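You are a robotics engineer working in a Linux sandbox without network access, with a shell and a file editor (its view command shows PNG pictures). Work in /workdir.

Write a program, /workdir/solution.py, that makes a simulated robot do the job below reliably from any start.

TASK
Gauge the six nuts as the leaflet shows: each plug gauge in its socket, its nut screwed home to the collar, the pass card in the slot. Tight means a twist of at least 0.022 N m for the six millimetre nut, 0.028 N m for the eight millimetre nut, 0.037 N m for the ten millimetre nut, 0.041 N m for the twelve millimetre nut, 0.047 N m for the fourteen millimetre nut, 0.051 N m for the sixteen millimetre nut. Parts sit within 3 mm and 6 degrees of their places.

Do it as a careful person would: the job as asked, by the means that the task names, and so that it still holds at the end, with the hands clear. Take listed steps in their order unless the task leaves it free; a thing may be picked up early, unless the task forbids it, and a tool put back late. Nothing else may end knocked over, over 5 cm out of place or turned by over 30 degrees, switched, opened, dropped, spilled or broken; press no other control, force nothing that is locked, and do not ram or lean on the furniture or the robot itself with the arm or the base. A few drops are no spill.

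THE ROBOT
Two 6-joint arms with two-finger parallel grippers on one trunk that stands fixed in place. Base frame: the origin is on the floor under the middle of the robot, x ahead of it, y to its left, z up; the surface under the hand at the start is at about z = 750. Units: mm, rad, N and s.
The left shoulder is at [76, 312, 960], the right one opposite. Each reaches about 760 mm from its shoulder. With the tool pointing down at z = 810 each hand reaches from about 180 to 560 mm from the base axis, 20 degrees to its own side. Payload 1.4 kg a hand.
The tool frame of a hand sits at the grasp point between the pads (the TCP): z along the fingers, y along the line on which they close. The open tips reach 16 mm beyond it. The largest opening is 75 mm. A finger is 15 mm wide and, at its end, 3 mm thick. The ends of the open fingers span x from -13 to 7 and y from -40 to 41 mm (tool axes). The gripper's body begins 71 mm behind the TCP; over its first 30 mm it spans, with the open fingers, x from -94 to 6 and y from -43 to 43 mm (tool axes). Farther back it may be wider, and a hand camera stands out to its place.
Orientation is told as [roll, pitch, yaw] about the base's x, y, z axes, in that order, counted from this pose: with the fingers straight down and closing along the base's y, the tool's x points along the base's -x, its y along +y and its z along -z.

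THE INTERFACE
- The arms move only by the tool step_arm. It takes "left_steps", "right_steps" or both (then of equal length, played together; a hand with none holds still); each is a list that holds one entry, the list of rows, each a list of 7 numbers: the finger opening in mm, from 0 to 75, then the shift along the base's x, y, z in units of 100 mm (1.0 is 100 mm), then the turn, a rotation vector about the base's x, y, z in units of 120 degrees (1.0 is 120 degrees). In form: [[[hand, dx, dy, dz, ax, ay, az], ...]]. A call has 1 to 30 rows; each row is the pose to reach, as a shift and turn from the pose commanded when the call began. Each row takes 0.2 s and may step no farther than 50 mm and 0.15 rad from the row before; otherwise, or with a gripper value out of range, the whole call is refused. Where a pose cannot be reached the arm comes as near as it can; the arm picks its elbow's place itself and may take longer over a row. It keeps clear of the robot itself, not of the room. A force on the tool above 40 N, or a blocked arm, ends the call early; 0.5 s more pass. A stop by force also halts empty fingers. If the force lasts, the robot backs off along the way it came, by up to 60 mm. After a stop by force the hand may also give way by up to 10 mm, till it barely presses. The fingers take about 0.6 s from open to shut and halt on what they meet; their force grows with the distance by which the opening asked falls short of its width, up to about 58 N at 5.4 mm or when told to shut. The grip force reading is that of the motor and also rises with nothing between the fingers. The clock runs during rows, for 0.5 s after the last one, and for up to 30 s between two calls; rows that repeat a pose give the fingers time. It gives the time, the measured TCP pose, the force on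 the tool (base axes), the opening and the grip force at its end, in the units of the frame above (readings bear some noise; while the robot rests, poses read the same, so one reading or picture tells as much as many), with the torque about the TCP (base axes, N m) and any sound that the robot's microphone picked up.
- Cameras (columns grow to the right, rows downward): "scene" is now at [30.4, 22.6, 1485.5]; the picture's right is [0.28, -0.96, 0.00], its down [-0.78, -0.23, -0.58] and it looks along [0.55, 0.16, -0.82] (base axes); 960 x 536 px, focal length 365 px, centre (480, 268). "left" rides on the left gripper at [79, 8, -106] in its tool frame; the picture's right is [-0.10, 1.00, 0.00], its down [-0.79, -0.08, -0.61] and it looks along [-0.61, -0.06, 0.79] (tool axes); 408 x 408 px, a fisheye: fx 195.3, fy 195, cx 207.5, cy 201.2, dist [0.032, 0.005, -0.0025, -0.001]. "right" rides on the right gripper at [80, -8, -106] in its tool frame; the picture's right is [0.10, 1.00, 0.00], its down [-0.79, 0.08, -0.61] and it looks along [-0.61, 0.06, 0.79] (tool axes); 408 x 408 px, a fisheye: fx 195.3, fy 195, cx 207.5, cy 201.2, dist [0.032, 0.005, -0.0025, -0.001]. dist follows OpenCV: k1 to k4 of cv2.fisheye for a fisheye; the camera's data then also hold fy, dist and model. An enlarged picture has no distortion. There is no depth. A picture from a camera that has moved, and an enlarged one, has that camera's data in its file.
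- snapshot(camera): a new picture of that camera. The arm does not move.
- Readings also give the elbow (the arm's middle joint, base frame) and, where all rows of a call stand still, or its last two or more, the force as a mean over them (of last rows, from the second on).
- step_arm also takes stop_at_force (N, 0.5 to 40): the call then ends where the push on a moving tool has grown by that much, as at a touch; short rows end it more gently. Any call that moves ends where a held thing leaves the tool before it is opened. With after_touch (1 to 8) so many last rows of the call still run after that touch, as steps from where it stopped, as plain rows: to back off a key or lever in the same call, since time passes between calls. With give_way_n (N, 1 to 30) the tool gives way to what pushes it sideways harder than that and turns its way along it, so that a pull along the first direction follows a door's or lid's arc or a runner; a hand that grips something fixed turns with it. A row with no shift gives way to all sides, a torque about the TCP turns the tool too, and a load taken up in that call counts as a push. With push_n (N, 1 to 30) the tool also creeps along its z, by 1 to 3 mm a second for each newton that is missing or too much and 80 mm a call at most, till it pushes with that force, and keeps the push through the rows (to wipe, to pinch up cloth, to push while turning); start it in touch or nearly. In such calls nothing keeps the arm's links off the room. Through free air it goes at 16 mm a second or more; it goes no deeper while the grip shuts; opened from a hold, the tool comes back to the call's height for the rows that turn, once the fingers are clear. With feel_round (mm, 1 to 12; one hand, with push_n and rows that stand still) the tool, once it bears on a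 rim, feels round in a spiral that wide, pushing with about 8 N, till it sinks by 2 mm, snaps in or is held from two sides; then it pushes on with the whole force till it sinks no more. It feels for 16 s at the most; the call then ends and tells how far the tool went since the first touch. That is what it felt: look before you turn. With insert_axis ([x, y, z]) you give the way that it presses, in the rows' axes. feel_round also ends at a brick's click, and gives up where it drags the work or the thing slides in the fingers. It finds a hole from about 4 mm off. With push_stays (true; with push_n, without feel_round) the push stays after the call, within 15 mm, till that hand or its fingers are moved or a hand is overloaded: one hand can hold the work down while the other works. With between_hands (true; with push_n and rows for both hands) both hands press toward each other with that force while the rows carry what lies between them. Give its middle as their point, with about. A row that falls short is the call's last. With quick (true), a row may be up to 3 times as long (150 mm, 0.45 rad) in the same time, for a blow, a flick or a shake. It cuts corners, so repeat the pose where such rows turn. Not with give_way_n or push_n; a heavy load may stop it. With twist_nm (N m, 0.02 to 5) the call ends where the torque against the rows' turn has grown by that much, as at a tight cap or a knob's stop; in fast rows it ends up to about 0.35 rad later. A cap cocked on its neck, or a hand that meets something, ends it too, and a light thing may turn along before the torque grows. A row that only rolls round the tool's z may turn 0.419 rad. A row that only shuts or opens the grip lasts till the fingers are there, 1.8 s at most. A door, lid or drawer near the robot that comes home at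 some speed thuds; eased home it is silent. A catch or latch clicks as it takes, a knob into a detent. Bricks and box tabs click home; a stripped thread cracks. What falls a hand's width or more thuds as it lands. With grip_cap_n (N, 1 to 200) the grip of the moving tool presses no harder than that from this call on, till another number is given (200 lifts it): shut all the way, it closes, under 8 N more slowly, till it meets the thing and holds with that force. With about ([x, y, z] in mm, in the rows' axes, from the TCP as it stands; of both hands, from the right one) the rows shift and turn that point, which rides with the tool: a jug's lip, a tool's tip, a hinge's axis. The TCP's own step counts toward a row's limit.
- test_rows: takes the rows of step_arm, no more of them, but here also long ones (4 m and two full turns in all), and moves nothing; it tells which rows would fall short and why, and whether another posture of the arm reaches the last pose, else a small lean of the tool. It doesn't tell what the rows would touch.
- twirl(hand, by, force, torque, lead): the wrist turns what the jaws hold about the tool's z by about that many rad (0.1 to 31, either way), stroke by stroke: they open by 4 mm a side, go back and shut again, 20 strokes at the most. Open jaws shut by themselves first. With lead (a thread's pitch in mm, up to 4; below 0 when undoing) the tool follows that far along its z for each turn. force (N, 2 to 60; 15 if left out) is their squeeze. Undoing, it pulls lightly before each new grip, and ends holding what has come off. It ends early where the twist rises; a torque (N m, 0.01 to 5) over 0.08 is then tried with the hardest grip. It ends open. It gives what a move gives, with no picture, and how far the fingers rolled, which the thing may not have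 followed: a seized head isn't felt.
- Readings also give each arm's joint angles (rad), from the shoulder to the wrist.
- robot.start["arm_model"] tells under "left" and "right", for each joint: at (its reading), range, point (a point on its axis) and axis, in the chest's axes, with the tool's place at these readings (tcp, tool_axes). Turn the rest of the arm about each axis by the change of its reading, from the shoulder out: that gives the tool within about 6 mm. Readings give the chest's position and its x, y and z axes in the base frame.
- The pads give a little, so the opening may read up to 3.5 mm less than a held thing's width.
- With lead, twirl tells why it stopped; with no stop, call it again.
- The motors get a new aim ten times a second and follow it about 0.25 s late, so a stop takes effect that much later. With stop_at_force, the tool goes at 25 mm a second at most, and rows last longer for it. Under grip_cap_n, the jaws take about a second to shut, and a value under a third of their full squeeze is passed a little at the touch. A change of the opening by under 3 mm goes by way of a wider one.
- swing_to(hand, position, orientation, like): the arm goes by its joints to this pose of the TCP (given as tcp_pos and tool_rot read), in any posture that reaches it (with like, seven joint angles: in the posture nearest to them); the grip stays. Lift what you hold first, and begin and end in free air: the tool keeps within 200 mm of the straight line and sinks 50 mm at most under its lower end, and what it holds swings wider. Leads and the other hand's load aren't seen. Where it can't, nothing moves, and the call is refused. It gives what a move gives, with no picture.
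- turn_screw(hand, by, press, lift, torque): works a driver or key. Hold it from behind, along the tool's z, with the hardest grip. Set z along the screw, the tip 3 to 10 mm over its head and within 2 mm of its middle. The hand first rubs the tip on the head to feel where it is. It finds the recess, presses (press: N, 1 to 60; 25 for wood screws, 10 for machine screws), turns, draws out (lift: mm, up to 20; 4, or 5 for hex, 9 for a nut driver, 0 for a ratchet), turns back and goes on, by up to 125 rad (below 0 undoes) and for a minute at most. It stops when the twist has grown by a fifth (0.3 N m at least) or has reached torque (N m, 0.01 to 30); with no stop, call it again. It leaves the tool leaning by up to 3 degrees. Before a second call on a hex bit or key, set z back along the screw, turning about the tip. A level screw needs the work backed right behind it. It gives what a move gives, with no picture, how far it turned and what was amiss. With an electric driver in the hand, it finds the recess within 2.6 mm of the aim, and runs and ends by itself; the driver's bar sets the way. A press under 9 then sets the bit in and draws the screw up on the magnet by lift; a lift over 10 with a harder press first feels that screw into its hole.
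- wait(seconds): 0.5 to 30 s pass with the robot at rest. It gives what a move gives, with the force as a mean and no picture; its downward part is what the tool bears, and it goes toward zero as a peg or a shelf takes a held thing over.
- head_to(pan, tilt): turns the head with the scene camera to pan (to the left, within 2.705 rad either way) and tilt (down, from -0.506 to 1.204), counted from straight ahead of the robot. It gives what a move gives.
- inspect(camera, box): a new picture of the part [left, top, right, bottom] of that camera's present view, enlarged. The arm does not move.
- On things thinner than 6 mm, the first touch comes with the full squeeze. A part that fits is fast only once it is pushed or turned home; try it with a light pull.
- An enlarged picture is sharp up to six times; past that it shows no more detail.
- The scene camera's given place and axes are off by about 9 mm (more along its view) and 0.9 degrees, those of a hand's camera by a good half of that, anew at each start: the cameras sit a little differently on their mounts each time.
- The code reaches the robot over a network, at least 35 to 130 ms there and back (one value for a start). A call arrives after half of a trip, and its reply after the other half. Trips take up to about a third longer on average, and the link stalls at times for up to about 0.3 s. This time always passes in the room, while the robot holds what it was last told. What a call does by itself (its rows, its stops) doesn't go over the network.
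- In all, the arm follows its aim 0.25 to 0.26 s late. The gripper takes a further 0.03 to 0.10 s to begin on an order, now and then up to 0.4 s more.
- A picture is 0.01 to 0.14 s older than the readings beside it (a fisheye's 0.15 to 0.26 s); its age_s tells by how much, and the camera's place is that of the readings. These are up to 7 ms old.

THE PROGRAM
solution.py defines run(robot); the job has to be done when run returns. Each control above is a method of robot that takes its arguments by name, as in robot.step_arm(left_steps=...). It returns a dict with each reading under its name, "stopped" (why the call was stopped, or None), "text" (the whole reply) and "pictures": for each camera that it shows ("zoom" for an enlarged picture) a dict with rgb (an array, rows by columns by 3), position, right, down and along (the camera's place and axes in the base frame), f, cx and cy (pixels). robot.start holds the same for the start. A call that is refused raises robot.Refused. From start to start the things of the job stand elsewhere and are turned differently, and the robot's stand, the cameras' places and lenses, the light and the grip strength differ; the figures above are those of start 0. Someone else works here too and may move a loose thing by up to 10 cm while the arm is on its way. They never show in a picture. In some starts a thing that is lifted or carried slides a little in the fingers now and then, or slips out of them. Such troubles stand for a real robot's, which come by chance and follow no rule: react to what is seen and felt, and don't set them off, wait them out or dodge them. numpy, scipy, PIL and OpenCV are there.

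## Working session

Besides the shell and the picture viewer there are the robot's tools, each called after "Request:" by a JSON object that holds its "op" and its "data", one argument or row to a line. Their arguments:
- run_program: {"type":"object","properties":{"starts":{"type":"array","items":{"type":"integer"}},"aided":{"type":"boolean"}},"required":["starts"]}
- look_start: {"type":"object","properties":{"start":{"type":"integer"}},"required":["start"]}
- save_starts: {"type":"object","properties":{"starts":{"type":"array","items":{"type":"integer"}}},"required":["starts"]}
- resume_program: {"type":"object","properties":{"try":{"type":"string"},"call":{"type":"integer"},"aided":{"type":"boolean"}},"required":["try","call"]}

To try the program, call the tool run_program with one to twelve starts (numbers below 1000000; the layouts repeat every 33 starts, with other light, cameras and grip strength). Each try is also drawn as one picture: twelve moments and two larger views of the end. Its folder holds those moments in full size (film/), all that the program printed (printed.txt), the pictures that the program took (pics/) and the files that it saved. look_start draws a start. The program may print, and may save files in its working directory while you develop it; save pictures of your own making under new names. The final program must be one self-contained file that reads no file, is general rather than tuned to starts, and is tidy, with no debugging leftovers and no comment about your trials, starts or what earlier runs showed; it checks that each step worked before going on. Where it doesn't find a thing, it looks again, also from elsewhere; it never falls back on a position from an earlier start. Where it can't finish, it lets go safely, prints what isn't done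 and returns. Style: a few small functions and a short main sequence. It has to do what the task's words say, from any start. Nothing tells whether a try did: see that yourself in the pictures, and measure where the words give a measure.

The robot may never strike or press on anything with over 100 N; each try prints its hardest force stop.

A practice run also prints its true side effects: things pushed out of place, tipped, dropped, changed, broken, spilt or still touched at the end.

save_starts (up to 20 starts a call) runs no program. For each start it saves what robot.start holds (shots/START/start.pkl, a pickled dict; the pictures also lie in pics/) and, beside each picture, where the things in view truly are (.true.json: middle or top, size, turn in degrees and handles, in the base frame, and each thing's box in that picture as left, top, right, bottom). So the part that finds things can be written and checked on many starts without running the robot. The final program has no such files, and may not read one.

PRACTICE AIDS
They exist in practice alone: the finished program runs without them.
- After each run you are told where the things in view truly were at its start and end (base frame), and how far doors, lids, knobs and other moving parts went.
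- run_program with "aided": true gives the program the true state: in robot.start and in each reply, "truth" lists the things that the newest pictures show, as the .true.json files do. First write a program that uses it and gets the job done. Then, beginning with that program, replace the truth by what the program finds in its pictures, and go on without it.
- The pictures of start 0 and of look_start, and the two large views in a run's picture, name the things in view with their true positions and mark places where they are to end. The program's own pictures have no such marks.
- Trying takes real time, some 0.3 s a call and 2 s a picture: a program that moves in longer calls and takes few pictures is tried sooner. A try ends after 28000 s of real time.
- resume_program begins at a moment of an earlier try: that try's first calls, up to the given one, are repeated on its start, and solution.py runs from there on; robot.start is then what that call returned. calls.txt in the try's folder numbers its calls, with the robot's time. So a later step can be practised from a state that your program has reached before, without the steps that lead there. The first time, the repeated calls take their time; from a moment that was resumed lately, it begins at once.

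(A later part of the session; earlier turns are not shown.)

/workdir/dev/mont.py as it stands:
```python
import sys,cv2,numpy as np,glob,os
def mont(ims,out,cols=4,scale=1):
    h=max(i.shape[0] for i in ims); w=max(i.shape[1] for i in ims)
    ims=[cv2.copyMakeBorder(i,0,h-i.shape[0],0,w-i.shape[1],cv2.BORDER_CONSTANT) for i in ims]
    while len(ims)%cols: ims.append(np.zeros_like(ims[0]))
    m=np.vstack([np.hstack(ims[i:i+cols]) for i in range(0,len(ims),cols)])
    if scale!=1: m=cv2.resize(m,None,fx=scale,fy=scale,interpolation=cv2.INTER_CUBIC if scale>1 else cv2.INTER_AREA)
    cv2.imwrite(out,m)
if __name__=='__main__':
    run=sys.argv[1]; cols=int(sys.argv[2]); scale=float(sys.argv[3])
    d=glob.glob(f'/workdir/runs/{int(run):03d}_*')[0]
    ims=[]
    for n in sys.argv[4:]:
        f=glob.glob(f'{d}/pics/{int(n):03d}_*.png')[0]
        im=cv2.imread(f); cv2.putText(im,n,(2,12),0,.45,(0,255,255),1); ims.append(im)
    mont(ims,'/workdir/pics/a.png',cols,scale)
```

```bash
cd /workdir/dev; cat p1_geom.py p2_models.py p3_vision.py
```

```text
import cv2
import numpy as np
from numpy.linalg import inv, norm
from scipy.spatial import ConvexHull
from scipy.spatial.transform import Rotation

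DEG = np.pi / 180
RANDOM = np.random.default_rng(0)


# ---------------------------------------------------------------- poses (4 x 4, mm)

def pose(shift=(0, 0, 0), turn=(0, 0, 0)):
    T = np.eye(4)
    T[:3, :3] = cv2.Rodrigues(np.array(turn, float))[0]
    T[:3, 3] = shift
    return T


def nudge(x):
    return pose(x[:3], x[3:6])


def as_vector(T):
    return np.r_[T[:3, 3], Rotation.from_matrix(T[:3, :3]).as_rotvec()]


def apply(T, points):
    return np.asarray(points) @ T[:3, :3].T + T[:3, 3]


def unit(v):
    return v / np.maximum(norm(v, axis=-1, keepdims=True), 1e-9)


def up(height):
    return pose((0, 0, height))


def spin(angle):
    return pose(turn=(0, 0, angle))


def heading_of(T):
    return np.arctan2(T[1, 0], T[0, 0])


def wrap(angle, period=2 * np.pi):
    return (angle + period / 2) % period - period / 2


def solve(misfit, start, spread, tolerance, rounds=3):
    """Robust least squares; the unknowns are expected within `spread` of zero."""
    x = np.array(start, float)
    for _ in range(rounds):
        r = misfit(x)
        J = np.stack([(misfit(x + 1e-4 * e) - r) / 1e-4 for e in np.eye(len(x))], 1)
        weighted = J.T / (1 + (r / tolerance) ** 2)
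        x -= np.linalg.solve(weighted @ J + np.diag(spread ** -2.0), weighted @ r + x / spread ** 2)
    return x


# ---------------------------------------------------------------- shapes of the things

TABLE = 750.0
SIZES = (6, 8, 10, 12, 14, 16)
PITCH = dict(zip(SIZES, (1.0, 1.25, 1.5, 1.75, 2.0, 2.0)))
NUT_FLATS = dict(zip(SIZES, (10, 13, 17, 19, 22, 24)))
SOCKETS = dict(zip(SIZES, [(u, v) for v in (-22, 38) for u in (-80, -25, 30)]))
SLOT = (82.2, 8)
HOLES = dict(zip(SIZES, ((28, 80), (28, -30), (28, 25), (-28, 80), (-28, -30), (-28, 25))))
CARD_HOLE = (0, -82)
FIXTURE_TOP, SOCKET_FLOOR, HOLDER_TOP, HOLE_FLOOR, TRAY_FLOOR = 32.0, 7.0, 26.0, 6.0, 3.0
HEX_LENGTH, COLLAR_TOP = 60.0, 68.0


class Body:
    """Edges (point, direction, radius of rounding) to look for, and convex solids that hide and block."""

    def __init__(self, name, edges, solids, width=0, ways=6):
        self.name, self.edges, self.pose = name, np.vstack(edges), None
        self.width, self.ways = width, ways  # across the faces to grip, and how many such faces there are
        self.planes = [np.unique(ConvexHull(s).equations.round(4), axis=0) for s in solids]
        self.corners = np.vstack(solids)
        self.length = self.corners[:, 2].max()

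    def outline(self, eye):
        point, along, radius = self.edges[:, :3], self.edges[:, 3:6], self.edges[:, 6:]
        side = unit(np.cross(along, apply(inv(self.pose), eye) - point))
        return point + radius * side, along


def ngon(radius, z, count=12, at=(0, 0)):
    angle = np.arange(count) * 2 * np.pi / count
    return np.c_[at[0] + radius * np.cos(angle), at[1] + radius * np.sin(angle), np.full(count, z)]


def hexagon(flats, z, at=(0, 0)):
    return ngon(flats / 3 ** .5, z, 6, at)


def rectangle(width, length, z, at=(0, 0)):
    return np.array([(at[0] + u * width / 2, at[1] + v * length / 2, z)
                     for u, v in ((-1, -1), (1, -1), (1, 1), (-1, 1))])


def lines(starts, ends, count, trim=.15, radius=0):
    starts, ends = np.array(starts, float), np.array(ends, float)
    share = np.linspace(trim, 1 - trim, count)[:, None, None]
    points = (starts + share * (ends - starts)).reshape(-1, 3)
    return np.c_[points, np.tile(unit(ends - starts), (count, 1)), np.full(len(points), radius)]


def loop(corners, count, trim=.15, radius=0):
    return lines(corners, np.roll(corners, -1, 0), count, trim, radius)


def circle(radius, z, count=20, at=(0, 0)):
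    points = ngon(radius, z, count, at)
    return np.c_[points, unit(np.cross((0, 0, 1), points - (*at, z))), np.zeros(count)]


def barrel(radius, low, high, count):
    return np.vstack([lines([(0, 0, low)], [(0, 0, high)], count, .2, r) for r in (radius, -radius)])


def prism(base, height):
    return np.vstack([base, base + (0, 0, height)])


def make_fixture():
    z = FIXTURE_TOP
    edges = [loop(rectangle(219.2, 129.2, z), 30, .03), loop(rectangle(38, 7.5, z, SLOT), 4, .25)]
    for size, (u, v) in SOCKETS.items():
        edges += [loop(hexagon(size + 8.45, z, (u, v)), 3, .25), loop(rectangle(30, 13, z, (u, v - 23.9)), 5)]
    return Body("fixture", edges, [prism(rectangle(220, 130, 0), z)])


def make_holder():
    z = HOLDER_TOP
    edges = [loop(rectangle(109.4, 219.4, z), 40, .03)]
    edges += [circle((size + 5) / 3 ** .5 + 1.5, z, 16, at) for size, at in HOLES.items()]
    return Body("holder", edges, [prism(rectangle(110, 220, 0), z)])


def make_tray():
    rim = 7.5
    arcs = [centre + np.roll(ngon(13, 0, 16), 8 - 4 * k, 0)[:5] for k, centre in enumerate(rectangle(106.8, 167.6, 9.6))]
    edges = [lines(arc[:-1], arc[1:], 2, .25, rim) for arc in arcs]
    edges.append(lines([arc[-1] for arc in arcs], [arc[0] for arc in arcs[1:] + arcs[:1]], 40, .02, rim))
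    walls = [prism(rectangle(12, 190, 0, (u, 0)), 16) for u in (-66, 66)] + [prism(rectangle(130, 12, 0, (0, v)), 16) for v in (-96, 96)]
    return Body("tray", edges, [prism(rectangle(120, 180, 0), TRAY_FLOOR), *walls])


def gauge_length(size):
    return COLLAR_TOP + 2 + 5 * PITCH[size]


def make_gauge(size):
    flats, top = size + 5, gauge_length(size)
    hexed, collar, wide, thread = HEX_LENGTH, COLLAR_TOP, size / 2 + 1.7, size / 2 - .23
    tip = .48 * PITCH[size]
    edges = [lines(hexagon(flats, 0), hexagon(flats, hexed), 14, .05), loop(hexagon(flats, .5), 4, .25),
             barrel(wide, hexed, collar, 5), barrel(thread, collar, top - tip, 4),
             circle(wide, hexed), circle(wide, collar), circle(thread - tip, top)]
    solids = [prism(hexagon(flats, 0), hexed), prism(ngon(wide, hexed), collar - hexed),
              np.vstack([ngon(thread, collar), ngon(thread, top - tip), ngon(thread - tip, top)])]
    return Body(f"M{size} gauge", edges, solids, flats)


def make_nut(size):
    flats, length = NUT_FLATS[size], 3 * size
    cut = .06 * flats
    face = flats / 2 - .23
    edges = [lines(hexagon(flats, cut), hexagon(flats, length - cut), 12, .08),
             circle(face, 0, 30), circle(face, length, 30), circle(size * .51, length, 24)]
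    solid = np.vstack([ngon(face, 0), hexagon(flats, cut), hexagon(flats, length - cut), ngon(face, length)])
    return Body(f"M{size} nut", edges, [solid], flats)


def make_card():
    foot, top = rectangle(34, 4, 0), rectangle(34, 4, 62)
    return Body("pass card", [lines(foot, top, 14, .05), loop(foot, 8), loop(top, 8)], [np.vstack([foot, top])], 4, 2)


def make_finger(side):
    """One finger in the tool's frame, with the hand shut."""
    flip = (1, side, 1)
    starts = np.array([(-2.8, .1, 17.6), (-17, 0, 2.8), (5.9, 3.7, 10), (6.2, 7.5, -11.9), (5, .2, 16.2)]) * flip
    ends = np.array([(-17, 0, 2.8), (-52.8, 2.4, -37.2), (6.2, 7.5, -11.9), (6.8, 25.2, -55.7), (5, 3, 17.4)]) * flip
    edges = [lines([a], [b], count, .1) for a, b, count in zip(starts, ends, (5, 14, 10, 12, 4))]
    tip, waist, root = (np.array([(x, y, z) for x in (back, 6.5) for y in (0, thick)]) * flip
                        for back, thick, z in ((-1, 3, 16), (-29, 7.5, -12), (-83, 31, -71)))
    return Body("finger", edges, [np.vstack([tip, waist]), np.vstack([waist, root])])


# ---------------------------------------------------------------- fitting shapes to pictures

class View:
    """One undistorted picture. Its `pose` is where the camera is believed to be."""

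    def __init__(self, picture):
        self.pose = pose(picture["position"])
        axes = np.array([picture["right"], picture["down"], picture["along"]]).T
        self.pose[:3, :3] = Rotation.from_matrix(axes).as_matrix()
        self.focal, self.centre = picture["f"], np.array([picture["cx"], picture["cy"]]) - .5
        self.image = cv2.GaussianBlur(np.float32(picture["rgb"]), (0, 0), .7)
        self.size = np.array(self.image.shape[1::-1])

    def project(self, points):
        return points[..., :2] / np.maximum(points[..., 2:], 1) * self.focal + self.centre

    def pixels(self, points):
        return self.project(apply(inv(self.pose), points))

    def colours(self, pixels):
        pixels = np.float32(pixels)
        return cv2.remap(self.image, pixels[..., 0], pixels[..., 1], cv2.INTER_LINEAR, borderMode=cv2.BORDER_REPLICATE)

    def inside(self, pixels, margin=3):
        return ((pixels > margin) & (pixels < self.size - 1 - margin)).all(-1)

    def nearest_edges(self, pixels, normals, reach):
        """How far along each normal the likeliest edge lies, and its contrast."""
        steps = np.arange(-reach - 2, reach + 2.1, .5)
        rays = pixels[:, None] + steps[:, None] * normals[:, None]
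        profile = sum(self.colours(rays + k * normals[:, None, ::-1] * (-1, 1)) for k in (-1.2, 0, 1.2)) / 3
        slope, steps = norm(profile[:, 4:] - profile[:, :-4], axis=2) / 2, steps[3:-3]
        before, here, after = slope[:, :-2], slope[:, 1:-1], slope[:, 2:]
        merit = (here >= before) * (here > after) * here / (here + 15) * np.exp(-.85 * (steps / reach) ** 2)
        best = np.arange(len(pixels)), merit.argmax(1)
        between = .25 * (before - after)[best] / np.minimum((before + after - 2 * here)[best], -1e-6)
        found = merit[best] > 0
        return np.where(found, steps[best[1]] + between, 0), found * here[best]

    def edge_maps(self, blur):
        """For eight directions, how near each pixel is to an edge that faces that way."""
        gx, gy = (cv2.Sobel(self.image, cv2.CV_32F, *order) / 8 for order in ((1, 0), (0, 1)))
        xx, xy, yy = (gx * gx).sum(2), (gx * gy).sum(2), (gy * gy).sum(2)
        disc = cv2.getStructuringElement(cv2.MORPH_ELLIPSE, (2 * int(blur) + 1,) * 2)
        maps = []
        for c, s in np.float32([(np.cos(a), np.sin(a)) for a in np.arange(8) * np.pi / 8]):
            power = xx * c * c + 2 * xy * c * s + yy * s * s
            strength = (power / (xx + yy + 1e-3)) ** 4 * power / (power + 25)
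            maps.append(cv2.GaussianBlur(cv2.dilate(strength, disc), (0, 0), blur))
        return np.array(maps) - np.mean(maps, 0)


def hidden(points, eye, body, margin):
    """Which sight lines pass through the body, grown by the margin."""
    to_body = inv(body.pose)
    points, eye = apply(to_body, points), apply(to_body, eye)
    blocked = np.zeros(len(points), bool)
    for planes in body.planes:
        start = points @ planes[:, :3].T + planes[:, 3] - margin
        rate = (eye - points) @ planes[:, :3].T + 1e-9
        enter = np.where(rate < 0, -start / rate, 0).max(1).clip(0)
        blocked |= enter < np.where(rate > 0, -start / rate, 1).min(1).clip(None, 1)
    return blocked


def visible_edges(view, body, others, margin=0):
    """Pairs of neighbouring points on the body's edges in sight, in the body's frame."""
    eye = view.pose[:3, 3]
    local, along = body.outline(eye)
    points = apply(body.pose, local)
    keep = view.inside(view.pixels(points), 3 - margin) & (apply(inv(view.pose), points)[:, 2] > 30)
    keep[keep] = ~hidden(points[keep], eye, body, -.15)
    for other in others:
        if other is not body and other.pose is not None:
            keep[keep] = ~hidden(points[keep], eye, other, -.3 if other.name in ("holder", "tray", "fixture") else 1)
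    return local[keep], local[keep] + .1 * along[keep]


def match_edges(view, body, others, reach):
    """The body's edge points in sight, with the pixel, normal and weight of the edge found for each."""
    local, ahead = visible_edges(view, body, others)
    if not len(local):
        return local, np.zeros((0, 2)), np.zeros((0, 2)), np.zeros(0)
    pixels = view.pixels(apply(body.pose, local))
    normals = unit(view.pixels(apply(body.pose, ahead)) - pixels)[:, ::-1] * (1, -1)
    offset, contrast = view.nearest_edges(pixels, normals, reach)
    return local, pixels + offset[:, None] * normals, normals, (contrast > 2) * contrast / (contrast + 8)


def align(views, loose, others, camera=None, reaches=(10, 6, 4, 2.5, 2)):
    """Move the camera (within the spread `camera`) and the bodies in `loose` ({body: spread, or None
    to hold it}) till their edges lie on those in the views, which were all taken from one place."""
    spreads = {key: np.array(s, float) for key, s in [("camera", camera), *loose.items()] if s is not None}
    free = {key: np.flatnonzero(s) for key, s in spreads.items()}
    origin = {"camera": views[0].pose, **{body: body.pose for body in loose}}
    spread = np.concatenate([spreads[key][free[key]] for key in free])
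    turned = {view: inv(view.pose) @ views[0].pose for view in views}

    def poses(x):
        moved, used = dict(origin), 0
        for key, index in free.items():
            step = np.zeros(6)
            step[index], used = x[used:used + len(index)], used + len(index)
            moved[key] = origin[key] @ nudge(step)
        return moved

    def misfit(x):
        moved = poses(x)
        to_camera = inv(moved["camera"])
        return np.concatenate([weight * ((view.project(apply(turned[view] @ to_camera @ moved[body], local)) - found)
                                         * normals).sum(1) for view, body, (local, found, normals, weight) in matches])

    x = np.zeros(len(spread))
    for reach in reaches:
        matches = [(view, body, match_edges(view, body, others, reach)) for view in views for body in loose]
        x = solve(misfit, x, spread, reach / 4)
        moved = poses(x)
        for view in views:
            view.pose = moved["camera"] @ inv(turned[view])
        for body in loose:
            body.pose = moved[body]


def agreement(views, body, others):
    """The share of the body's edge points in sight that lie on an edge, and their number."""
    hits = []
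    for view in views:
        local, found, _, weight = match_edges(view, body, others, 3)
        hits += list((norm(view.pixels(apply(body.pose, local)) - found, axis=1) < 1.2) & (weight > 0))
    return sum(hits) / max(len(hits), 1), len(hits)


def search(view, bodies, others, centre, spread, blurs=(8, 5, 3, 2)):
    """The rigid move of the bodies, about the frame `centre`, that lays most of their edges on the view's."""
    pairs = [[apply(inv(centre) @ body.pose, p) for p in visible_edges(view, body, others, 40)] for body in bodies]
    points, ahead = (np.vstack(p) for p in zip(*pairs))
    chosen = RANDOM.permutation(len(points))[:200]
    to_camera, moves = inv(view.pose) @ centre, np.zeros((1, 6))
    for blur, scale, count in zip(blurs, (1, .3, .12, .05), (4000, 2000, 1500, 1000)):
        moves = moves[RANDOM.integers(len(moves), size=count)] + RANDOM.normal(size=(count, 6)) * spread * scale
        turns = (to_camera[:3, :3] @ Rotation.from_rotvec(moves[:, 3:]).as_matrix()).transpose(0, 2, 1)
        a, b = (view.project(p[chosen] @ turns + apply(to_camera, moves[:, None, :3])) for p in (points, ahead))
        facing = np.round(np.arctan2(a[..., 0] - b[..., 0], b[..., 1] - a[..., 1]) * 8 / np.pi).astype(int) % 8
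        column, row = np.clip(np.round(a), 0, view.size - 1).astype(int).transpose(2, 0, 1)
        score = (view.edge_maps(blur)[facing, row, column] * view.inside(a, 0)).sum(1)
        moves = moves[np.argsort(-score)[:30]]
    return centre @ nudge(moves[0]) @ inv(centre)
```

```bash
cd /workdir/dev; cat p4_survey.py p5_arm.py
```

```text
# ---------------------------------------------------------------- finding the things from the head

class Trouble(Exception):
    """A step did not work."""


ON_TABLE = (5, 5, 0, 0, 0, .05)
IN_HOLE = (.7, .7, 0, .012, .012, .05)
BENCH_GREEN = (35, 110, 90)
LOOKS = {"fixture": ((220, 130), (140, 140, 140), FIXTURE_TOP),
         "holder": ((110, 220), (215, 160, 100), HOLDER_TOP),
         "tray": ((146, 206), (235, 230, 220), 12)}


def top_view(view, height, step=4):
    """The bench as seen from straight above, with the x and y of each pixel."""
    grid = np.stack(np.meshgrid(np.arange(130., 830, step), np.arange(-750., 550, step), indexing="ij"), -1)
    points = np.dstack([grid, np.full(grid.shape[:2], TABLE + height)])
    pixels = view.pixels(points)
    return np.where(view.inside(pixels)[..., None], view.colours(pixels), np.float32(BENCH_GREEN)), grid


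def likely_places(view, name, step=4):
    """Poses at which a slab of the thing's size and colour stands out from the bench, best first."""
    (width, length), colour, height = LOOKS[name]
    image, grid = top_view(view, height, step)
    half = 36
    offsets = np.stack(np.meshgrid(*[np.arange(-half, half + 1.) * step] * 2, indexing="ij"), -1)
    green = image[..., 1] - np.maximum(image[..., 0], image[..., 2] * .9)
    bench = cv2.GaussianBlur(np.float32(green > .08 * image[..., 1]), (0, 0), 1)
    tint = unit(image + 1) - unit(np.float32(colour))
    alike = np.exp(-(tint ** 2).sum(2) / .03) * np.minimum(image.mean(2) / np.mean(colour) * 1.6, 1) * (1 - bench)
    scores = []
    for angle in np.arange(0, 180, 5) * DEG:
        outside = (np.abs(offsets @ spin(angle)[:2, :2]) - (width / 2, length / 2)).max(2)
        slab, border = np.float32(outside < 0), np.float32((outside > 0) & (outside < 20))
        scores.append(cv2.filter2D(np.float32(alike), -1, slab / slab.sum() - .7 * border / border.sum()))
    score, angles, places = np.max(scores, 0), np.argmax(scores, 0) * 5 * DEG, []
    for _ in range(4):
        best = np.unravel_index(score.argmax(), score.shape)
        places.append(pose((*grid[best], TABLE), (0, 0, angles[best])))
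        score[norm(grid - grid[best], axis=2) < 100] = -1
    return places


class Bench:
    """What stands where. The head camera's view of the bench sets the frame for everything."""

    def __init__(self, robot):
        self.robot, self.correction = robot, np.eye(4)
        self.fixture, self.holder, self.tray, self.card = make_fixture(), make_holder(), make_tray(), make_card()
        self.gauges = {size: make_gauge(size) for size in SIZES}
        self.nuts = {size: make_nut(size) for size in SIZES}
        self.in_holder = {self.card: CARD_HOLE, **{self.gauges[size]: HOLES[size] for size in SIZES}}
        self.on_tray = list(self.nuts.values())
        self.things = [self.fixture, self.holder, self.tray, self.card, *self.gauges.values(), *self.on_tray]
        self.wide = None

    def view(self, reply, name):
        view = View(reply["pictures"][name])
        view.pose = self.correction @ view.pose
        return view

    def look(self):
        self.wide = self.view(self.robot.snapshot(camera="scene"), "scene")

    def close_up(self, points):
        pixels = self.wide.pixels(points)
        low, high = (np.clip(p, 0, self.wide.size) for p in (pixels.min(0) - 6, pixels.max(0) + 6))
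        if (high - low).min() < 5:
            raise Trouble("a thing lies outside the head camera's view")
        return self.view(self.robot.inspect(camera="scene", box=[*map(float, low), *map(float, high)]), "zoom")

    def put(self, base, place):
        base.pose = place
        if base is self.holder:
            for part, hole in self.in_holder.items():
                part.pose = place @ pose((*hole, HOLE_FLOOR))

    def find(self, base):
        """Find the fixture, the holder or the tray. Returns a close view of it."""
        width, length = LOOKS[base.name][0]
        for place in likely_places(self.wide, base.name):
            view = self.close_up(apply(place, prism(rectangle(width, length, 0), 70)))
            trials = []
            for way_round in (place, place @ spin(np.pi)):
                self.put(base, way_round)
                group = [base, *self.in_holder] if base is self.holder else [base]
                self.put(base, search(view, group, self.things, base.pose, (5, 5, 5, 0, 0, .05), (6, 4, 3, 2)) @ base.pose)
                align([view], {base: (3, 3, 10, .02, .02, .03)}, self.things)
                self.put(base, base.pose)
                trials.append((np.mean([agreement([view], body, self.things)[0] for body in group[:1] + group]), base.pose))
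            quality, found = max(trials, key=lambda trial: trial[0])
            if quality > .5:
                eye, top = view.pose[:3, 3], found[:3, 3]
                on_table = eye + (top - eye) * (TABLE - eye[2]) / (top[2] - eye[2])
                self.put(base, pose(on_table, (0, 0, heading_of(found))))
                return view
        base.pose = None
        raise Trouble(f"the {base.name} was not found")

    def survey(self):
        """Find everything, and level the head camera by the things that stand on the bench."""
        self.look()
        bases = (self.fixture, self.holder, self.tray)
        views = [self.find(base) for base in bases]
        before = views[0].pose
        align(views, dict.fromkeys(bases, (20, 20, 0, 0, 0, .03)), self.things, (9, 9, 9, .015, .015, .015), (12, 8, 5, 3, 2))
        self.correction = views[0].pose @ inv(before) @ self.correction
        self.put(self.holder, self.holder.pose)
        align(views[1:2], dict.fromkeys(self.in_holder, IN_HOLE), self.things, reaches=(4, 2.5, 2))
        self.find_nuts(views[2])

    def find_nuts(self, view):
        """Tell the standing nuts apart by fitting each size to each dark bore over the tray."""
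        eye = view.pose[:3, 3]
        grey = view.image.mean(2)
        dark = np.uint8(grey < .42 * cv2.dilate(grey, np.ones((25, 25))))
        _, _, boxes, centres = cv2.connectedComponentsWithStats(cv2.morphologyEx(dark, cv2.MORPH_OPEN, np.ones((3, 3))))
        others = [thing for thing in self.things if thing not in self.on_tray]
        trials = []
        for (_, _, width, _, _), centre in zip(boxes[1:], centres[1:]):
            ray = view.pose[:3, :3] @ (*((centre - view.centre) / view.focal), 1)
            for size, nut in self.nuts.items():
                depth = (TABLE + TRAY_FLOOR + 3 * size - eye[2]) / ray[2]
                foot = eye + ray * depth - (0, 0, 3 * size)
                fits = .6 < width * depth / view.focal / size < 1.5
                if nut in self.on_tray and fits and (np.abs(apply(inv(self.tray.pose), foot)[:2]) < (70, 100)).all():
                    for angle in np.arange(4) * 15 * DEG:
                        nut.pose = pose(foot, (0, 0, angle))
                        align([view], {nut: (1.5, 1.5, 0, 0, 0, .2)}, others, reaches=(4, 2.5, 2))
                        trials.append((agreement([view], nut, others)[0], nut, nut.pose))
        found = {}
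        for quality, nut, place in sorted(trials, key=lambda trial: -trial[0]):
            top = view.pixels(apply(place, (0, 0, nut.length)))
            if quality > .45 and nut not in found and all(norm(top - other[1]) > 10 for other in found.values()):
                found[nut] = place, top
        for nut in self.on_tray:
            nut.pose = found[nut][0] if nut in found else None
        if found:
            align([view], dict.fromkeys(found, (1, 1, 0, 0, 0, .1)), self.things, reaches=(3, 2, 2))

    def bounds(self):
        """Walls beside the holder and the tray, as other things stand beyond them."""
        ys = np.concatenate([apply(base.pose, base.corners)[:, 1] for base in (self.holder, self.tray)])
        walls = [Body("wall", [np.zeros((0, 7))], [prism(rectangle(600, 200, 0), 240)]) for _ in range(2)]
        walls[0].pose, walls[1].pose = pose((600, ys.min() - 140, TABLE)), pose((600, ys.max() + 170, TABLE))
        return walls


# ---------------------------------------------------------------- the arms

DOWN = np.diag([-1., 1, -1, 1])
LOWEST = np.array([-2.5, -1.536, .5, -1.536, -1.536, -2.059])
HIGHEST = np.array([2.5, 2.059, 3.054, 1.536, 1.536, 2.059])
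USUAL = np.array([0, .5, 1.6, .4, 0, 0])
WRIST = np.array([-44, 0, -166.3])
BENCH_CENTRE = pose((450, 0, 820))
BASE_PLAY = .12 * DEG


def hand_pose(point, heading, lean):
    """The fingers point down, and lean out towards the heading."""
    return pose(point, (0, 0, heading)) @ pose(turn=(0, -lean, 0)) @ DOWN


def tool_of(side, joints):
    yaw, shoulder, elbow, pitch, sway, roll = joints
    return (pose((60, 300 * side, 960), (0, 0, yaw)) @ pose((20, 0, 0), (0, shoulder, 0))
            @ pose((0, 0, 264), (0, elbow - np.pi / 2, 0)) @ pose((245, 0, 60), (0, pitch - np.pi / 2, 0))
            @ pose((0, 0, -74), (sway, 0, 0)) @ spin(roll) @ DOWN @ pose(-WRIST))


def joints_of(side, tool):
    x, y, z = apply(tool, WRIST) - (60, 300 * side, 960)
    yaw = np.arctan2(y, x)
    R = spin(-yaw) @ tool @ DOWN
    pitch, sway, roll = np.arctan2(R[0, 2], R[2, 2]), -np.arcsin(R[1, 2]), np.arctan2(R[1, 0], R[1, 1])
    out, rise = np.hypot(x, y) - 20 + 74 * np.sin(pitch), z + 74 * np.cos(pitch)
    span, upper, fore = np.hypot(out, rise), 264, 252.24
    shoulder = np.arctan2(out, rise) - np.arccos(np.clip((upper ** 2 + span ** 2 - fore ** 2) / (2 * upper * span), -1, 1))
    elbow = np.pi + np.arctan2(60, 245) - np.arccos(np.clip((upper ** 2 + fore ** 2 - span ** 2) / (2 * upper * fore), -1, 1))
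    return np.array([yaw, shoulder, elbow, pitch + np.pi - shoulder - elbow, sway, roll])


def between(start, end, step=30, turn=.12):
    """Evenly spaced poses after the start, up to the end."""
    shift, swing = end[:3, 3] - start[:3, 3], as_vector(end @ inv(start))[3:]
    count = int(max(norm(shift) / step, norm(swing) / turn)) + 1
    return [pose(start[:3, 3] + shift * share, swing * share) @ pose(-start[:3, 3]) @ start
            for share in np.arange(1, count + 1) / count]


class Arm:
    """An arm that learns from its camera how far the hand truly is from where the motors read it."""

    def __init__(self, robot, name):
        self.robot, self.name, self.side = robot, name, 1 if name == "left" else -1
        self.fingers = [make_finger(1), make_finger(-1)]
        self.mount, self.opening, self.held, self.in_hand = np.eye(4), 75, None, None
        self.errors = np.zeros(21)  # joint zeros, joint gains, the base's pose, the tool's shift
        self.doubt = np.diag(np.r_[.012, .012, .02, [.04] * 3, [.01] * 6, [9] * 3, .004, .004, .01, [2] * 3] ** 2)
        self.play, self.travel, self.joints = 0, 0, None
        self.take(robot.start)
        self.lens = View(robot.start["pictures"][name])
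        self.camera = inv(self.read) @ self.lens.pose

    def take(self, reply):
        self.reply, self.gap = reply, reply[f"{self.name}_finger_gap"]
        self.force = np.array(reply[f"{self.name}_wrist_force"])
        turn = Rotation.from_euler("xyz", reply[f"{self.name}_tool_rot"]).as_rotvec()
        self.read = pose(reply[f"{self.name}_tcp_pos"], turn) @ DOWN
        self.pass_through(joints_of(self.side, self.read))
        self.update()

    def pass_through(self, joints):
        if self.joints is not None:
            self.play = np.clip(self.play - (joints - self.joints)[0], -BASE_PLAY, BASE_PLAY)
            self.travel += norm((joints - self.joints) * (500, 500, 400, 250, 200, 100))
        self.joints = joints

    def update(self):
        self.tool = self.true_tool(self.errors)
        for finger, side in zip(self.fingers, (1, -1)):
            finger.pose = self.tool @ pose((0, side * self.gap / 2, 0))
        if self.held:
            self.held.pose = self.tool @ self.in_hand

    def true_tool(self, errors):
        joints = self.joints + errors[:6] + errors[6:12] * (self.joints - USUAL) + np.eye(6)[0] * self.play
        return BENCH_CENTRE @ nudge(errors[12:18]) @ inv(BENCH_CENTRE) @ tool_of(self.side, joints) @ pose(errors[18:])

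    def joints_for(self, tool):
        """The readings at which the tool will truly be there."""
        errors = self.errors
        tool = BENCH_CENTRE @ inv(BENCH_CENTRE @ nudge(errors[12:18])) @ tool @ pose(-errors[18:])
        return USUAL + (joints_of(self.side, tool) - errors[:6] - USUAL) / (1 + errors[6:12])

    def learn(self, seen):
        """Kalman update of the errors by a seen pose of the tool."""
        self.doubt[12:18, 12:18] += np.diag([.06] * 3 + [1.2e-4] * 3) ** 2 * (self.travel + 10)
        noise, prior, self.travel = np.diag([.2] * 3 + [.002] * 3) ** 2, self.errors, 0
        for _ in range(3):
            misfit = [as_vector(inv(seen) @ self.true_tool(self.errors + step)) for step in np.eye(22, 21) * 1e-4]
            J = (np.array(misfit[:-1]) - misfit[-1]).T / 1e-4
            gain = self.doubt @ J.T @ inv(J @ self.doubt @ J.T + noise)
            self.errors = prior - gain @ (misfit[-1] + J @ (prior - self.errors))
        self.doubt -= gain @ J @ self.doubt
        self.update()

    def view(self, point, half):
        """An enlarged picture from the hand's camera, of so many pixels each side of the point."""
        ray = apply(inv(self.tool @ self.mount @ self.camera), point)
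        angle = np.arctan2(norm(ray[:2]), ray[2])
        middle = unit(ray[:2]) * angle * (1 + .032 * angle ** 2) * self.lens.focal + self.lens.centre
        middle = np.clip(middle, half, self.lens.size - half)
        reply = self.robot.inspect(camera=self.name, box=[*map(float, middle - half), *map(float, middle + half)])
        view = View(reply["pictures"]["zoom"])
        view.on_hand = self.mount @ inv(self.read) @ view.pose
        view.pose = self.tool @ view.on_hand
        return view

    def calibrate(self):
        """Find how the camera sits on the hand from the half open fingers."""
        self.follow([self.tool] * 3, 50)
        view = self.view(apply(self.tool, (-10, 0, -15)), 70)
        view.image = 255 * (view.image / 255) ** .6
        move = search(view, self.fingers, [], view.pose, (3, 3, 8, .005, .005, .005), (12, 6, 3, 2))
        view.pose = inv(move) @ view.pose
        align([view], dict.fromkeys(self.fingers), [], (3, 3, 7, .004, .004, .004))
        if min(agreement([view], finger, [])[0] for finger in self.fingers) < .6:
            raise Trouble(f"the {self.name} camera does not show its fingers")
        self.mount = inv(self.tool) @ view.pose @ inv(view.on_hand) @ self.mount

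    def follow(self, path, opening=None, start=None, **options):
        """Move the tool through these true poses, one a row. Returns why it was stopped, if it was."""
        openings = np.broadcast_to(self.opening if opening is None else opening, len(path))
        targets = np.array([self.joints_for(tool) for tool in path])
        play, yaw = self.play, self.joints[0] + self.play
        for target in targets:
            play, yaw = np.clip(play - 3 * (target[0] - yaw), -BASE_PLAY, BASE_PLAY), target[0]
            target[0] -= play
        aim = self.aim if start else self.read
        for first in range(0, len(path), 30):
            goals = [tool_of(self.side, target) for target in targets[first:first + 30]]
            rows = [[float(width), *(goal - aim)[:3, 3] / 100, *as_vector(goal @ inv(aim))[3:] / (120 * DEG)]
                    for goal, width in zip(goals, openings[first:])]
            reply = self.robot.step_arm(**{f"{self.name}_steps": [rows]}, **options)
            halted = reply["stopped"] or ("out of reach" if "out of reach" in reply["text"] else None)
            for target in targets[first:first + 30]:
                if not halted and abs(target[0] - targets[-1, 0]) > .01:
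                    self.pass_through(target)
            self.take(reply)
            self.aim = aim = self.read if halted else goals[-1]
            self.opening = rows[-1][0]
            if halted:
                return halted

    def go(self, *goals, opening=None, **options):
        path = [self.tool]
        for goal in goals:
            path += between(path[-1], goal)
        return self.follow(path[1:] + path[-1:], opening, **options)

    def settle(self, goal, within=.5):
        """Correct the arm's sag and friction till the tool is there."""
        for _ in range(5):
            miss = as_vector(inv(goal) @ self.tool)
            if norm(miss * (1, 1, 1, 60, 60, 60)) < within:
                break
            self.go(goal)
```

```bash
cd /workdir/dev; cat p6_plan.py dev.py tools.py vm.py build.sh
```

```text
# ---------------------------------------------------------------- choosing grips

GRIP = np.array([1., 0, 7])
CRUISE = TABLE + 150


def cloud(corners, step=7):
    """Points all over a convex solid."""
    hull = ConvexHull(corners)
    points = [a + (b - a) * u + (c - a) * v for a, b, c in np.array(corners, float)[hull.simplices]
              for n in [int(max(norm(b - a), norm(c - a), norm(c - b)) / step) + 1]
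              for u in np.arange(n + 1) / n for v in np.arange(n + 1) / n if u + v < 1.001]
    return np.array(points)[np.unique(np.round(np.array(points) / (.7 * step)), axis=0, return_index=True)[1]]


def block(low, high):
    return np.array([(x, y, z) for x in (low[0], high[0]) for y in (low[1], high[1]) for z in (low[2], high[2])])


FINGER_CLOUD = np.vstack([make_finger(1).corners, cloud(make_finger(1).corners[:8], 4), cloud(make_finger(1).corners[8:], 9)])
PALM_CLOUD = cloud(block((-94, -55, -150), (12, 55, -71)), 14)
CAMERA_CLOUD = cloud(block((-16, -16, -28), (16, 16, 2)))


def hand_cloud(arm, opening):
    finger = FINGER_CLOUD + (0, opening / 2, 0)
    return np.vstack([finger, finger * (1, -1, 1), PALM_CLOUD, apply(arm.camera, CAMERA_CLOUD)])


def distance(points, body):
    local = apply(inv(body.pose), points)
    local = local[((local > body.corners.min(0) - 25) & (local < body.corners.max(0) + 25)).all(1)]
    return min((local @ planes[:, :3].T + planes[:, 3]).max(1).min(initial=25) for planes in body.planes)


def clearance(arm, tool, opening, things):
    points = apply(tool, hand_cloud(arm, opening))
    return min(points[:, 2].min() - TABLE, *(distance(points, thing) for thing in things if thing.pose is not None))


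def reach_margin(arm, tool):
    joints = arm.joints_for(tool)
    return min((joints - LOWEST).min(), (HIGHEST - joints).min())


def grip_on(height, lean, turn=0):
    """The tool's pose in the frame of an upright part, holding it at that height."""
    return hand_pose((0, 0, height), turn, lean) @ pose(-GRIP)


def ways_round(place, ways):
    return [place @ spin(2 * np.pi * k / ways) for k in range(ways)]


def bearing(arm, place):
    """How far the place's heading is from pointing away from the arm's shoulder."""
    return wrap(heading_of(place) - np.arctan2(place[1, 3] - 300 * arm.side, place[0, 3] - 60))


def ease(arm, part, grip, places, things, sweep=(0,)):
    """The best of these poses of the part to have the hand at, with a merit in mm of room."""
    merits = []
    for place in places:
        tools = [place @ spin(angle) @ grip for angle in sweep]
        merit = 70 * min(reach_margin(arm, at) for tool in tools for at in (tool, cruising(tool, part, grip)))
        if merit > 0:
            merit = min(merit, 12, *(clearance(arm, tool, open_width(part), things) for tool in tools))
        merits.append(merit - 1.5 * abs(bearing(arm, place)))
    return max(merits), places[np.argmax(merits)]


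def cruising(tool, part, grip):
    return up(CRUISE + apply(grip, GRIP)[2] * (part.length > 50) - tool[2, 3]) @ tool


def open_width(part):
    return part.width * 1.16 + 11


def choose_grip(arms, bench, part, heights, targets, sweep=(0,)):
    """The arm, the grip, and which way round to take the part and to put it down."""
    things = [thing for thing in bench.things if thing is not part] + bench.bounds()
    options = []
    for arm in arms:
        for lean in np.arange(-20 if part.ways == 2 else 20, 53, 4) * DEG:
            for height in heights:
                grip = grip_on(height, lean)
                taking, source = ease(arm, part, grip, ways_round(part.pose, part.ways), things)
                if taking > -5:
                    putting, target = ease(arm, part, grip, targets, things, sweep)
                    merit = min(taking, putting) + .1 * (taking + putting) - 3 * abs(lean - .4) - .1 * abs(height - heights[0])
                    options.append((merit, arm, grip, source, target))
    if not options or max(option[0] for option in options) < -3:
        raise Trouble(f"there is no room to move the {part.name}")
    return max(options, key=lambda option: option[0])


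import sys,os,copy; sys.path.insert(0,'/workdir/dev')
from tools import *
class Log:
    def __init__(s,robot): s.robot=robot; s.log=[('start',{},robot.start)]; s.start=robot.start; s.Refused=robot.Refused; s.n=0
    def __getattr__(s,n):
        def f(**k):
            s.n+=1
            r=getattr(s.robot,n)(**k); s.log.append((n,k,r)); s.last=r
            if r.get('truth'): s.truth=r['truth']
            return r
        return f
    def save(s): pickle.dump(s.log,open('log.pkl','wb'))
class P(pickle.Pickler):
    def persistent_id(s,o): return 'robot' if isinstance(o,Log) else None
def checkpoint(rb,name,state):
    P(open(f'ck_{name}.pkl','wb')).dump((rb.n,state)); print('CHECKPOINT',name,rb.n)
def restore(rb,run,name,start=None):
    u=pickle.Unpickler(open(rundir(run,start)+f'/ck_{name}.pkl','rb')); u.persistent_load=lambda k:rb
    rb.n,state=u.load(); return state
def show(rb,view,bodies,others,tag=''):
    im=draw(view,bodies,others,1.5,True); cv2.putText(im,f'{rb.n} {tag}',(2,14),0,.5,(0,255,255),1); cv2.imwrite(f'v{rb.n:04d}{tag}.jpg',im)
def truth(rb,word):
    for t in rb.truth:
        if word in t['name']: return t
def fix(rb,b,arm,anchors,point,wide=False,loose={},half=45):
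    point=np.array(point,float); others=b.things+arm.fingers; before=arm.tool; was={k:k.pose for k in loose}
    V=[arm.view(point-(0,0,45),105)]
    if not wide: V.append(arm.view(point,half))
    if wide: V[0].pose=inv(search(V[0],anchors,others,V[0].pose,[8,8,8,.05,.05,.05]))@V[0].pose
    align(V,dict.fromkeys(anchors),others,(6,6,6,.04,.04,.04))
    arm.learn(V[0].pose@inv(V[0].on_hand))
    was={k:k.pose for k in loose}
    if loose: align(V[-1:],loose,others)
    print(rb.n,'fix',vec(inv(before)@arm.tool),[round(float(agreement(V,a,others)[0]),2) for a in [anchors[0],*loose]],*[vec(inv(was[k])@k.pose) for k in loose])
    if arm.held in loose: arm.in_hand=inv(arm.tool)@arm.held.pose
    for i,v in enumerate(V): show(rb,v,anchors+list(loose)+arm.fingers,others,'ab'[i])
    return V
def rep(rb,arm,tag,goal):
    L=[l for l in arm.reply['text'].split('\n') if not l.startswith(('t:','left_','right_','chest','head','left joints','right joints'))]
    print(rb.n,tag,'miss',vec(pose(-goal[:3,3])@arm.tool@inv(goal)@pose(goal[:3,3])),'F',arm.force,'Mz',arm.reply[arm.name+'_torque'][2],'gap',arm.gap,arm.reply['stopped'] or '',L or '')
def facing(a,T,off=0):
    rad=np.arctan2(T[1,3]-300*a.side,T[0,3]-60)+off
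    return T@spin(np.round(wrap(rad-heading_of(T))/(60*DEG))*60*DEG)
import pickle, glob, time, cv2, numpy as np
import core
from core import *
from mont import mont
np.set_printoptions(precision=2, suppress=True, linewidth=200)
def rundir(run,start=None):
    return glob.glob(f'/workdir/runs/{run:03d}_start{start if start is not None else "*"}')[0]
def loadlog(run,start=None): return pickle.load(open(rundir(run,start)+'/log.pkl','rb'))
def pictures(log):
    out=[];last=None
    for i,(n,k,r) in enumerate(log):
        if 't' in r: last=r
        if n=='inspect': out.append(dict(i=i,cam=k['camera'],pic=r['pictures']['zoom'],state=last,truth=r.get('truth')))
    return out
def draw(view,bodies,others=(),scale=2,flip=False):
    im=cv2.resize(view.image[...,::-1].clip(0,255).astype(np.uint8),None,fx=scale,fy=scale,interpolation=cv2.INTER_CUBIC)
    for b in bodies:
        if b.pose is None: continue
        local,found,n,w=match_edges(view,b,others,3)
        px=view.pixels(apply(b.pose,local)); ok=(norm(px-found,axis=1)<1.2)&(w>0)
        for p,o in zip((px+.5)*scale-.5,ok):
            cv2.circle(im,(int(round(p[0]*16)),int(round(p[1]*16))),12,(0,255,0) if o else (255,0,255),-1,cv2.LINE_AA,4)
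    return im[::-1,::-1].copy() if flip else im
def vec(T):
    v=as_vector(T); v[3:]/=DEG; return v
NAMES=dict(zip(SIZES,('white','yellow','red','green','blue','purple')))
WORDS=dict(zip(SIZES,('six','eight','ten','twelve','fourteen','sixteen')))
import sys,glob,cv2
sys.path.insert(0,'/workdir/dev')
from mont import mont
run=int(sys.argv[1]); st=sys.argv[2]; cols=int(sys.argv[3]); scale=float(sys.argv[4])
fs=sorted(glob.glob(f'/workdir/runs/{run:03d}_start{st}/v*.jpg'))
if len(sys.argv)>5:
    if '-' in sys.argv[5]:
        lo,hi=map(int,sys.argv[5].split('-')); fs=[f for f in fs if lo<=int(f.split('/v')[-1][:4])<=hi]
    else: fs=[f for f in fs if str(int(f.split('/v')[-1][:4])) in sys.argv[5:]]
print(len(fs)); mont([cv2.imread(f) for f in fs],'/workdir/pics/a.png',cols,scale)
#!/bin/bash
cd /workdir/dev; cat p[0-9]*_*.py > core.py
```

View /workdir/start0/pics/000_scene.png

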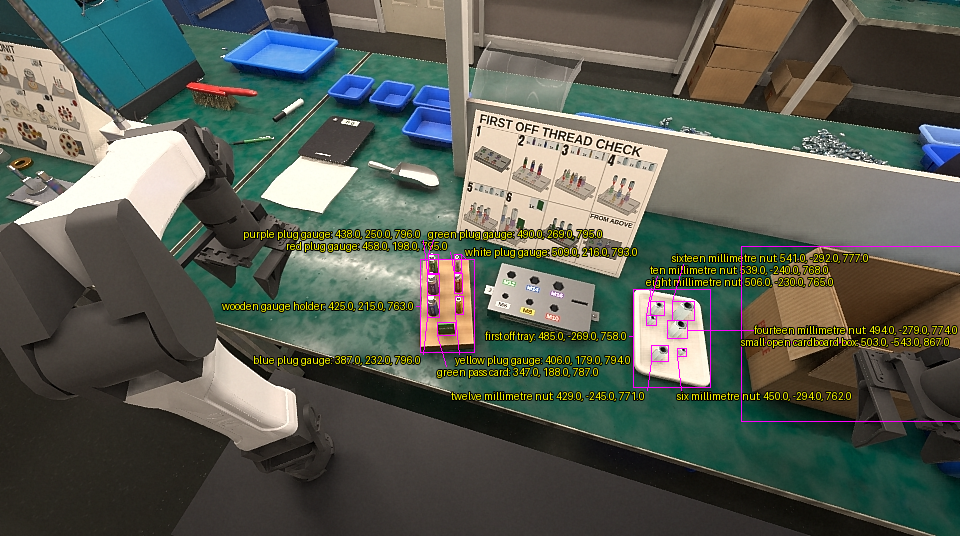

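```bash
cd /workdir; ls runs; ls runs/011_start66 runs/011_start66/pics; ls pics | head -50; ls runs/009_start0 | head -50; cat runs/009_start0/calls.txt | tail -20
```

```text
001_start0
003_start0
004_start0
005_start33
005_start34
005_start35
005_start36
005_start37
005_start38
005_start39
005_start40
005_start41
005_start42
005_start43
005_start44
006_start36
006_start38
006_start41
006_start43
007_start0
008_start0
009_start0
010_start0
011_start66
011_start67
011_start68
011_start69
011_start70
011_start71
011_start72
011_start73
011_start74
011_start75
011_start76
011_start77
runs/011_start66:
calls.txt
ck_survey.pkl
film
film.png
log.pkl
pics
printed.txt
solution.py

runs/011_start66/pics:
000_left.json
000_left.png
000_right.json
000_right.png
000_scene.json
000_scene.png
003_zoom.json
003_zoom.png
007_zoom.json
007_zoom.png
009_scene.json
009_scene.png
010_zoom.json
010_zoom.png
011_zoom.json
011_zoom.png
012_zoom.json
012_zoom.png
a.png
b.png
d0.png
d1.png
m0.png
m1.png
m2.png
calls.txt
ck_turned.pkl
ck_turned2.pkl
film
film.png
log.pkl
pics
printed.txt
solution.py
v0111a.jpg
v0111b.jpg
v0117a.jpg
v0117b.jpg
v0121a.jpg
v0121b.jpg
v0127a.jpg
v0127b.jpg
v0133a.jpg
v0133b.jpg
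v0139a.jpg
v0139b.jpg
v0145a.jpg
v0145b.jpg
126 136.6 s inspect
127 136.7 s inspect
128 139.2 s step_arm
129 141.1 s step_arm
130 143.4 s step_arm
131 144.4 s step_arm
132 144.5 s inspect
133 144.6 s inspect
134 147.1 s step_arm
135 149.1 s step_arm
136 151.5 s step_arm
137 152.5 s step_arm
138 152.6 s inspect
139 152.7 s inspect
140 155.1 s step_arm
141 156.9 s step_arm
142 159.2 s step_arm
143 160.2 s step_arm
144 160.3 s inspect
145 160.4 s inspect
```

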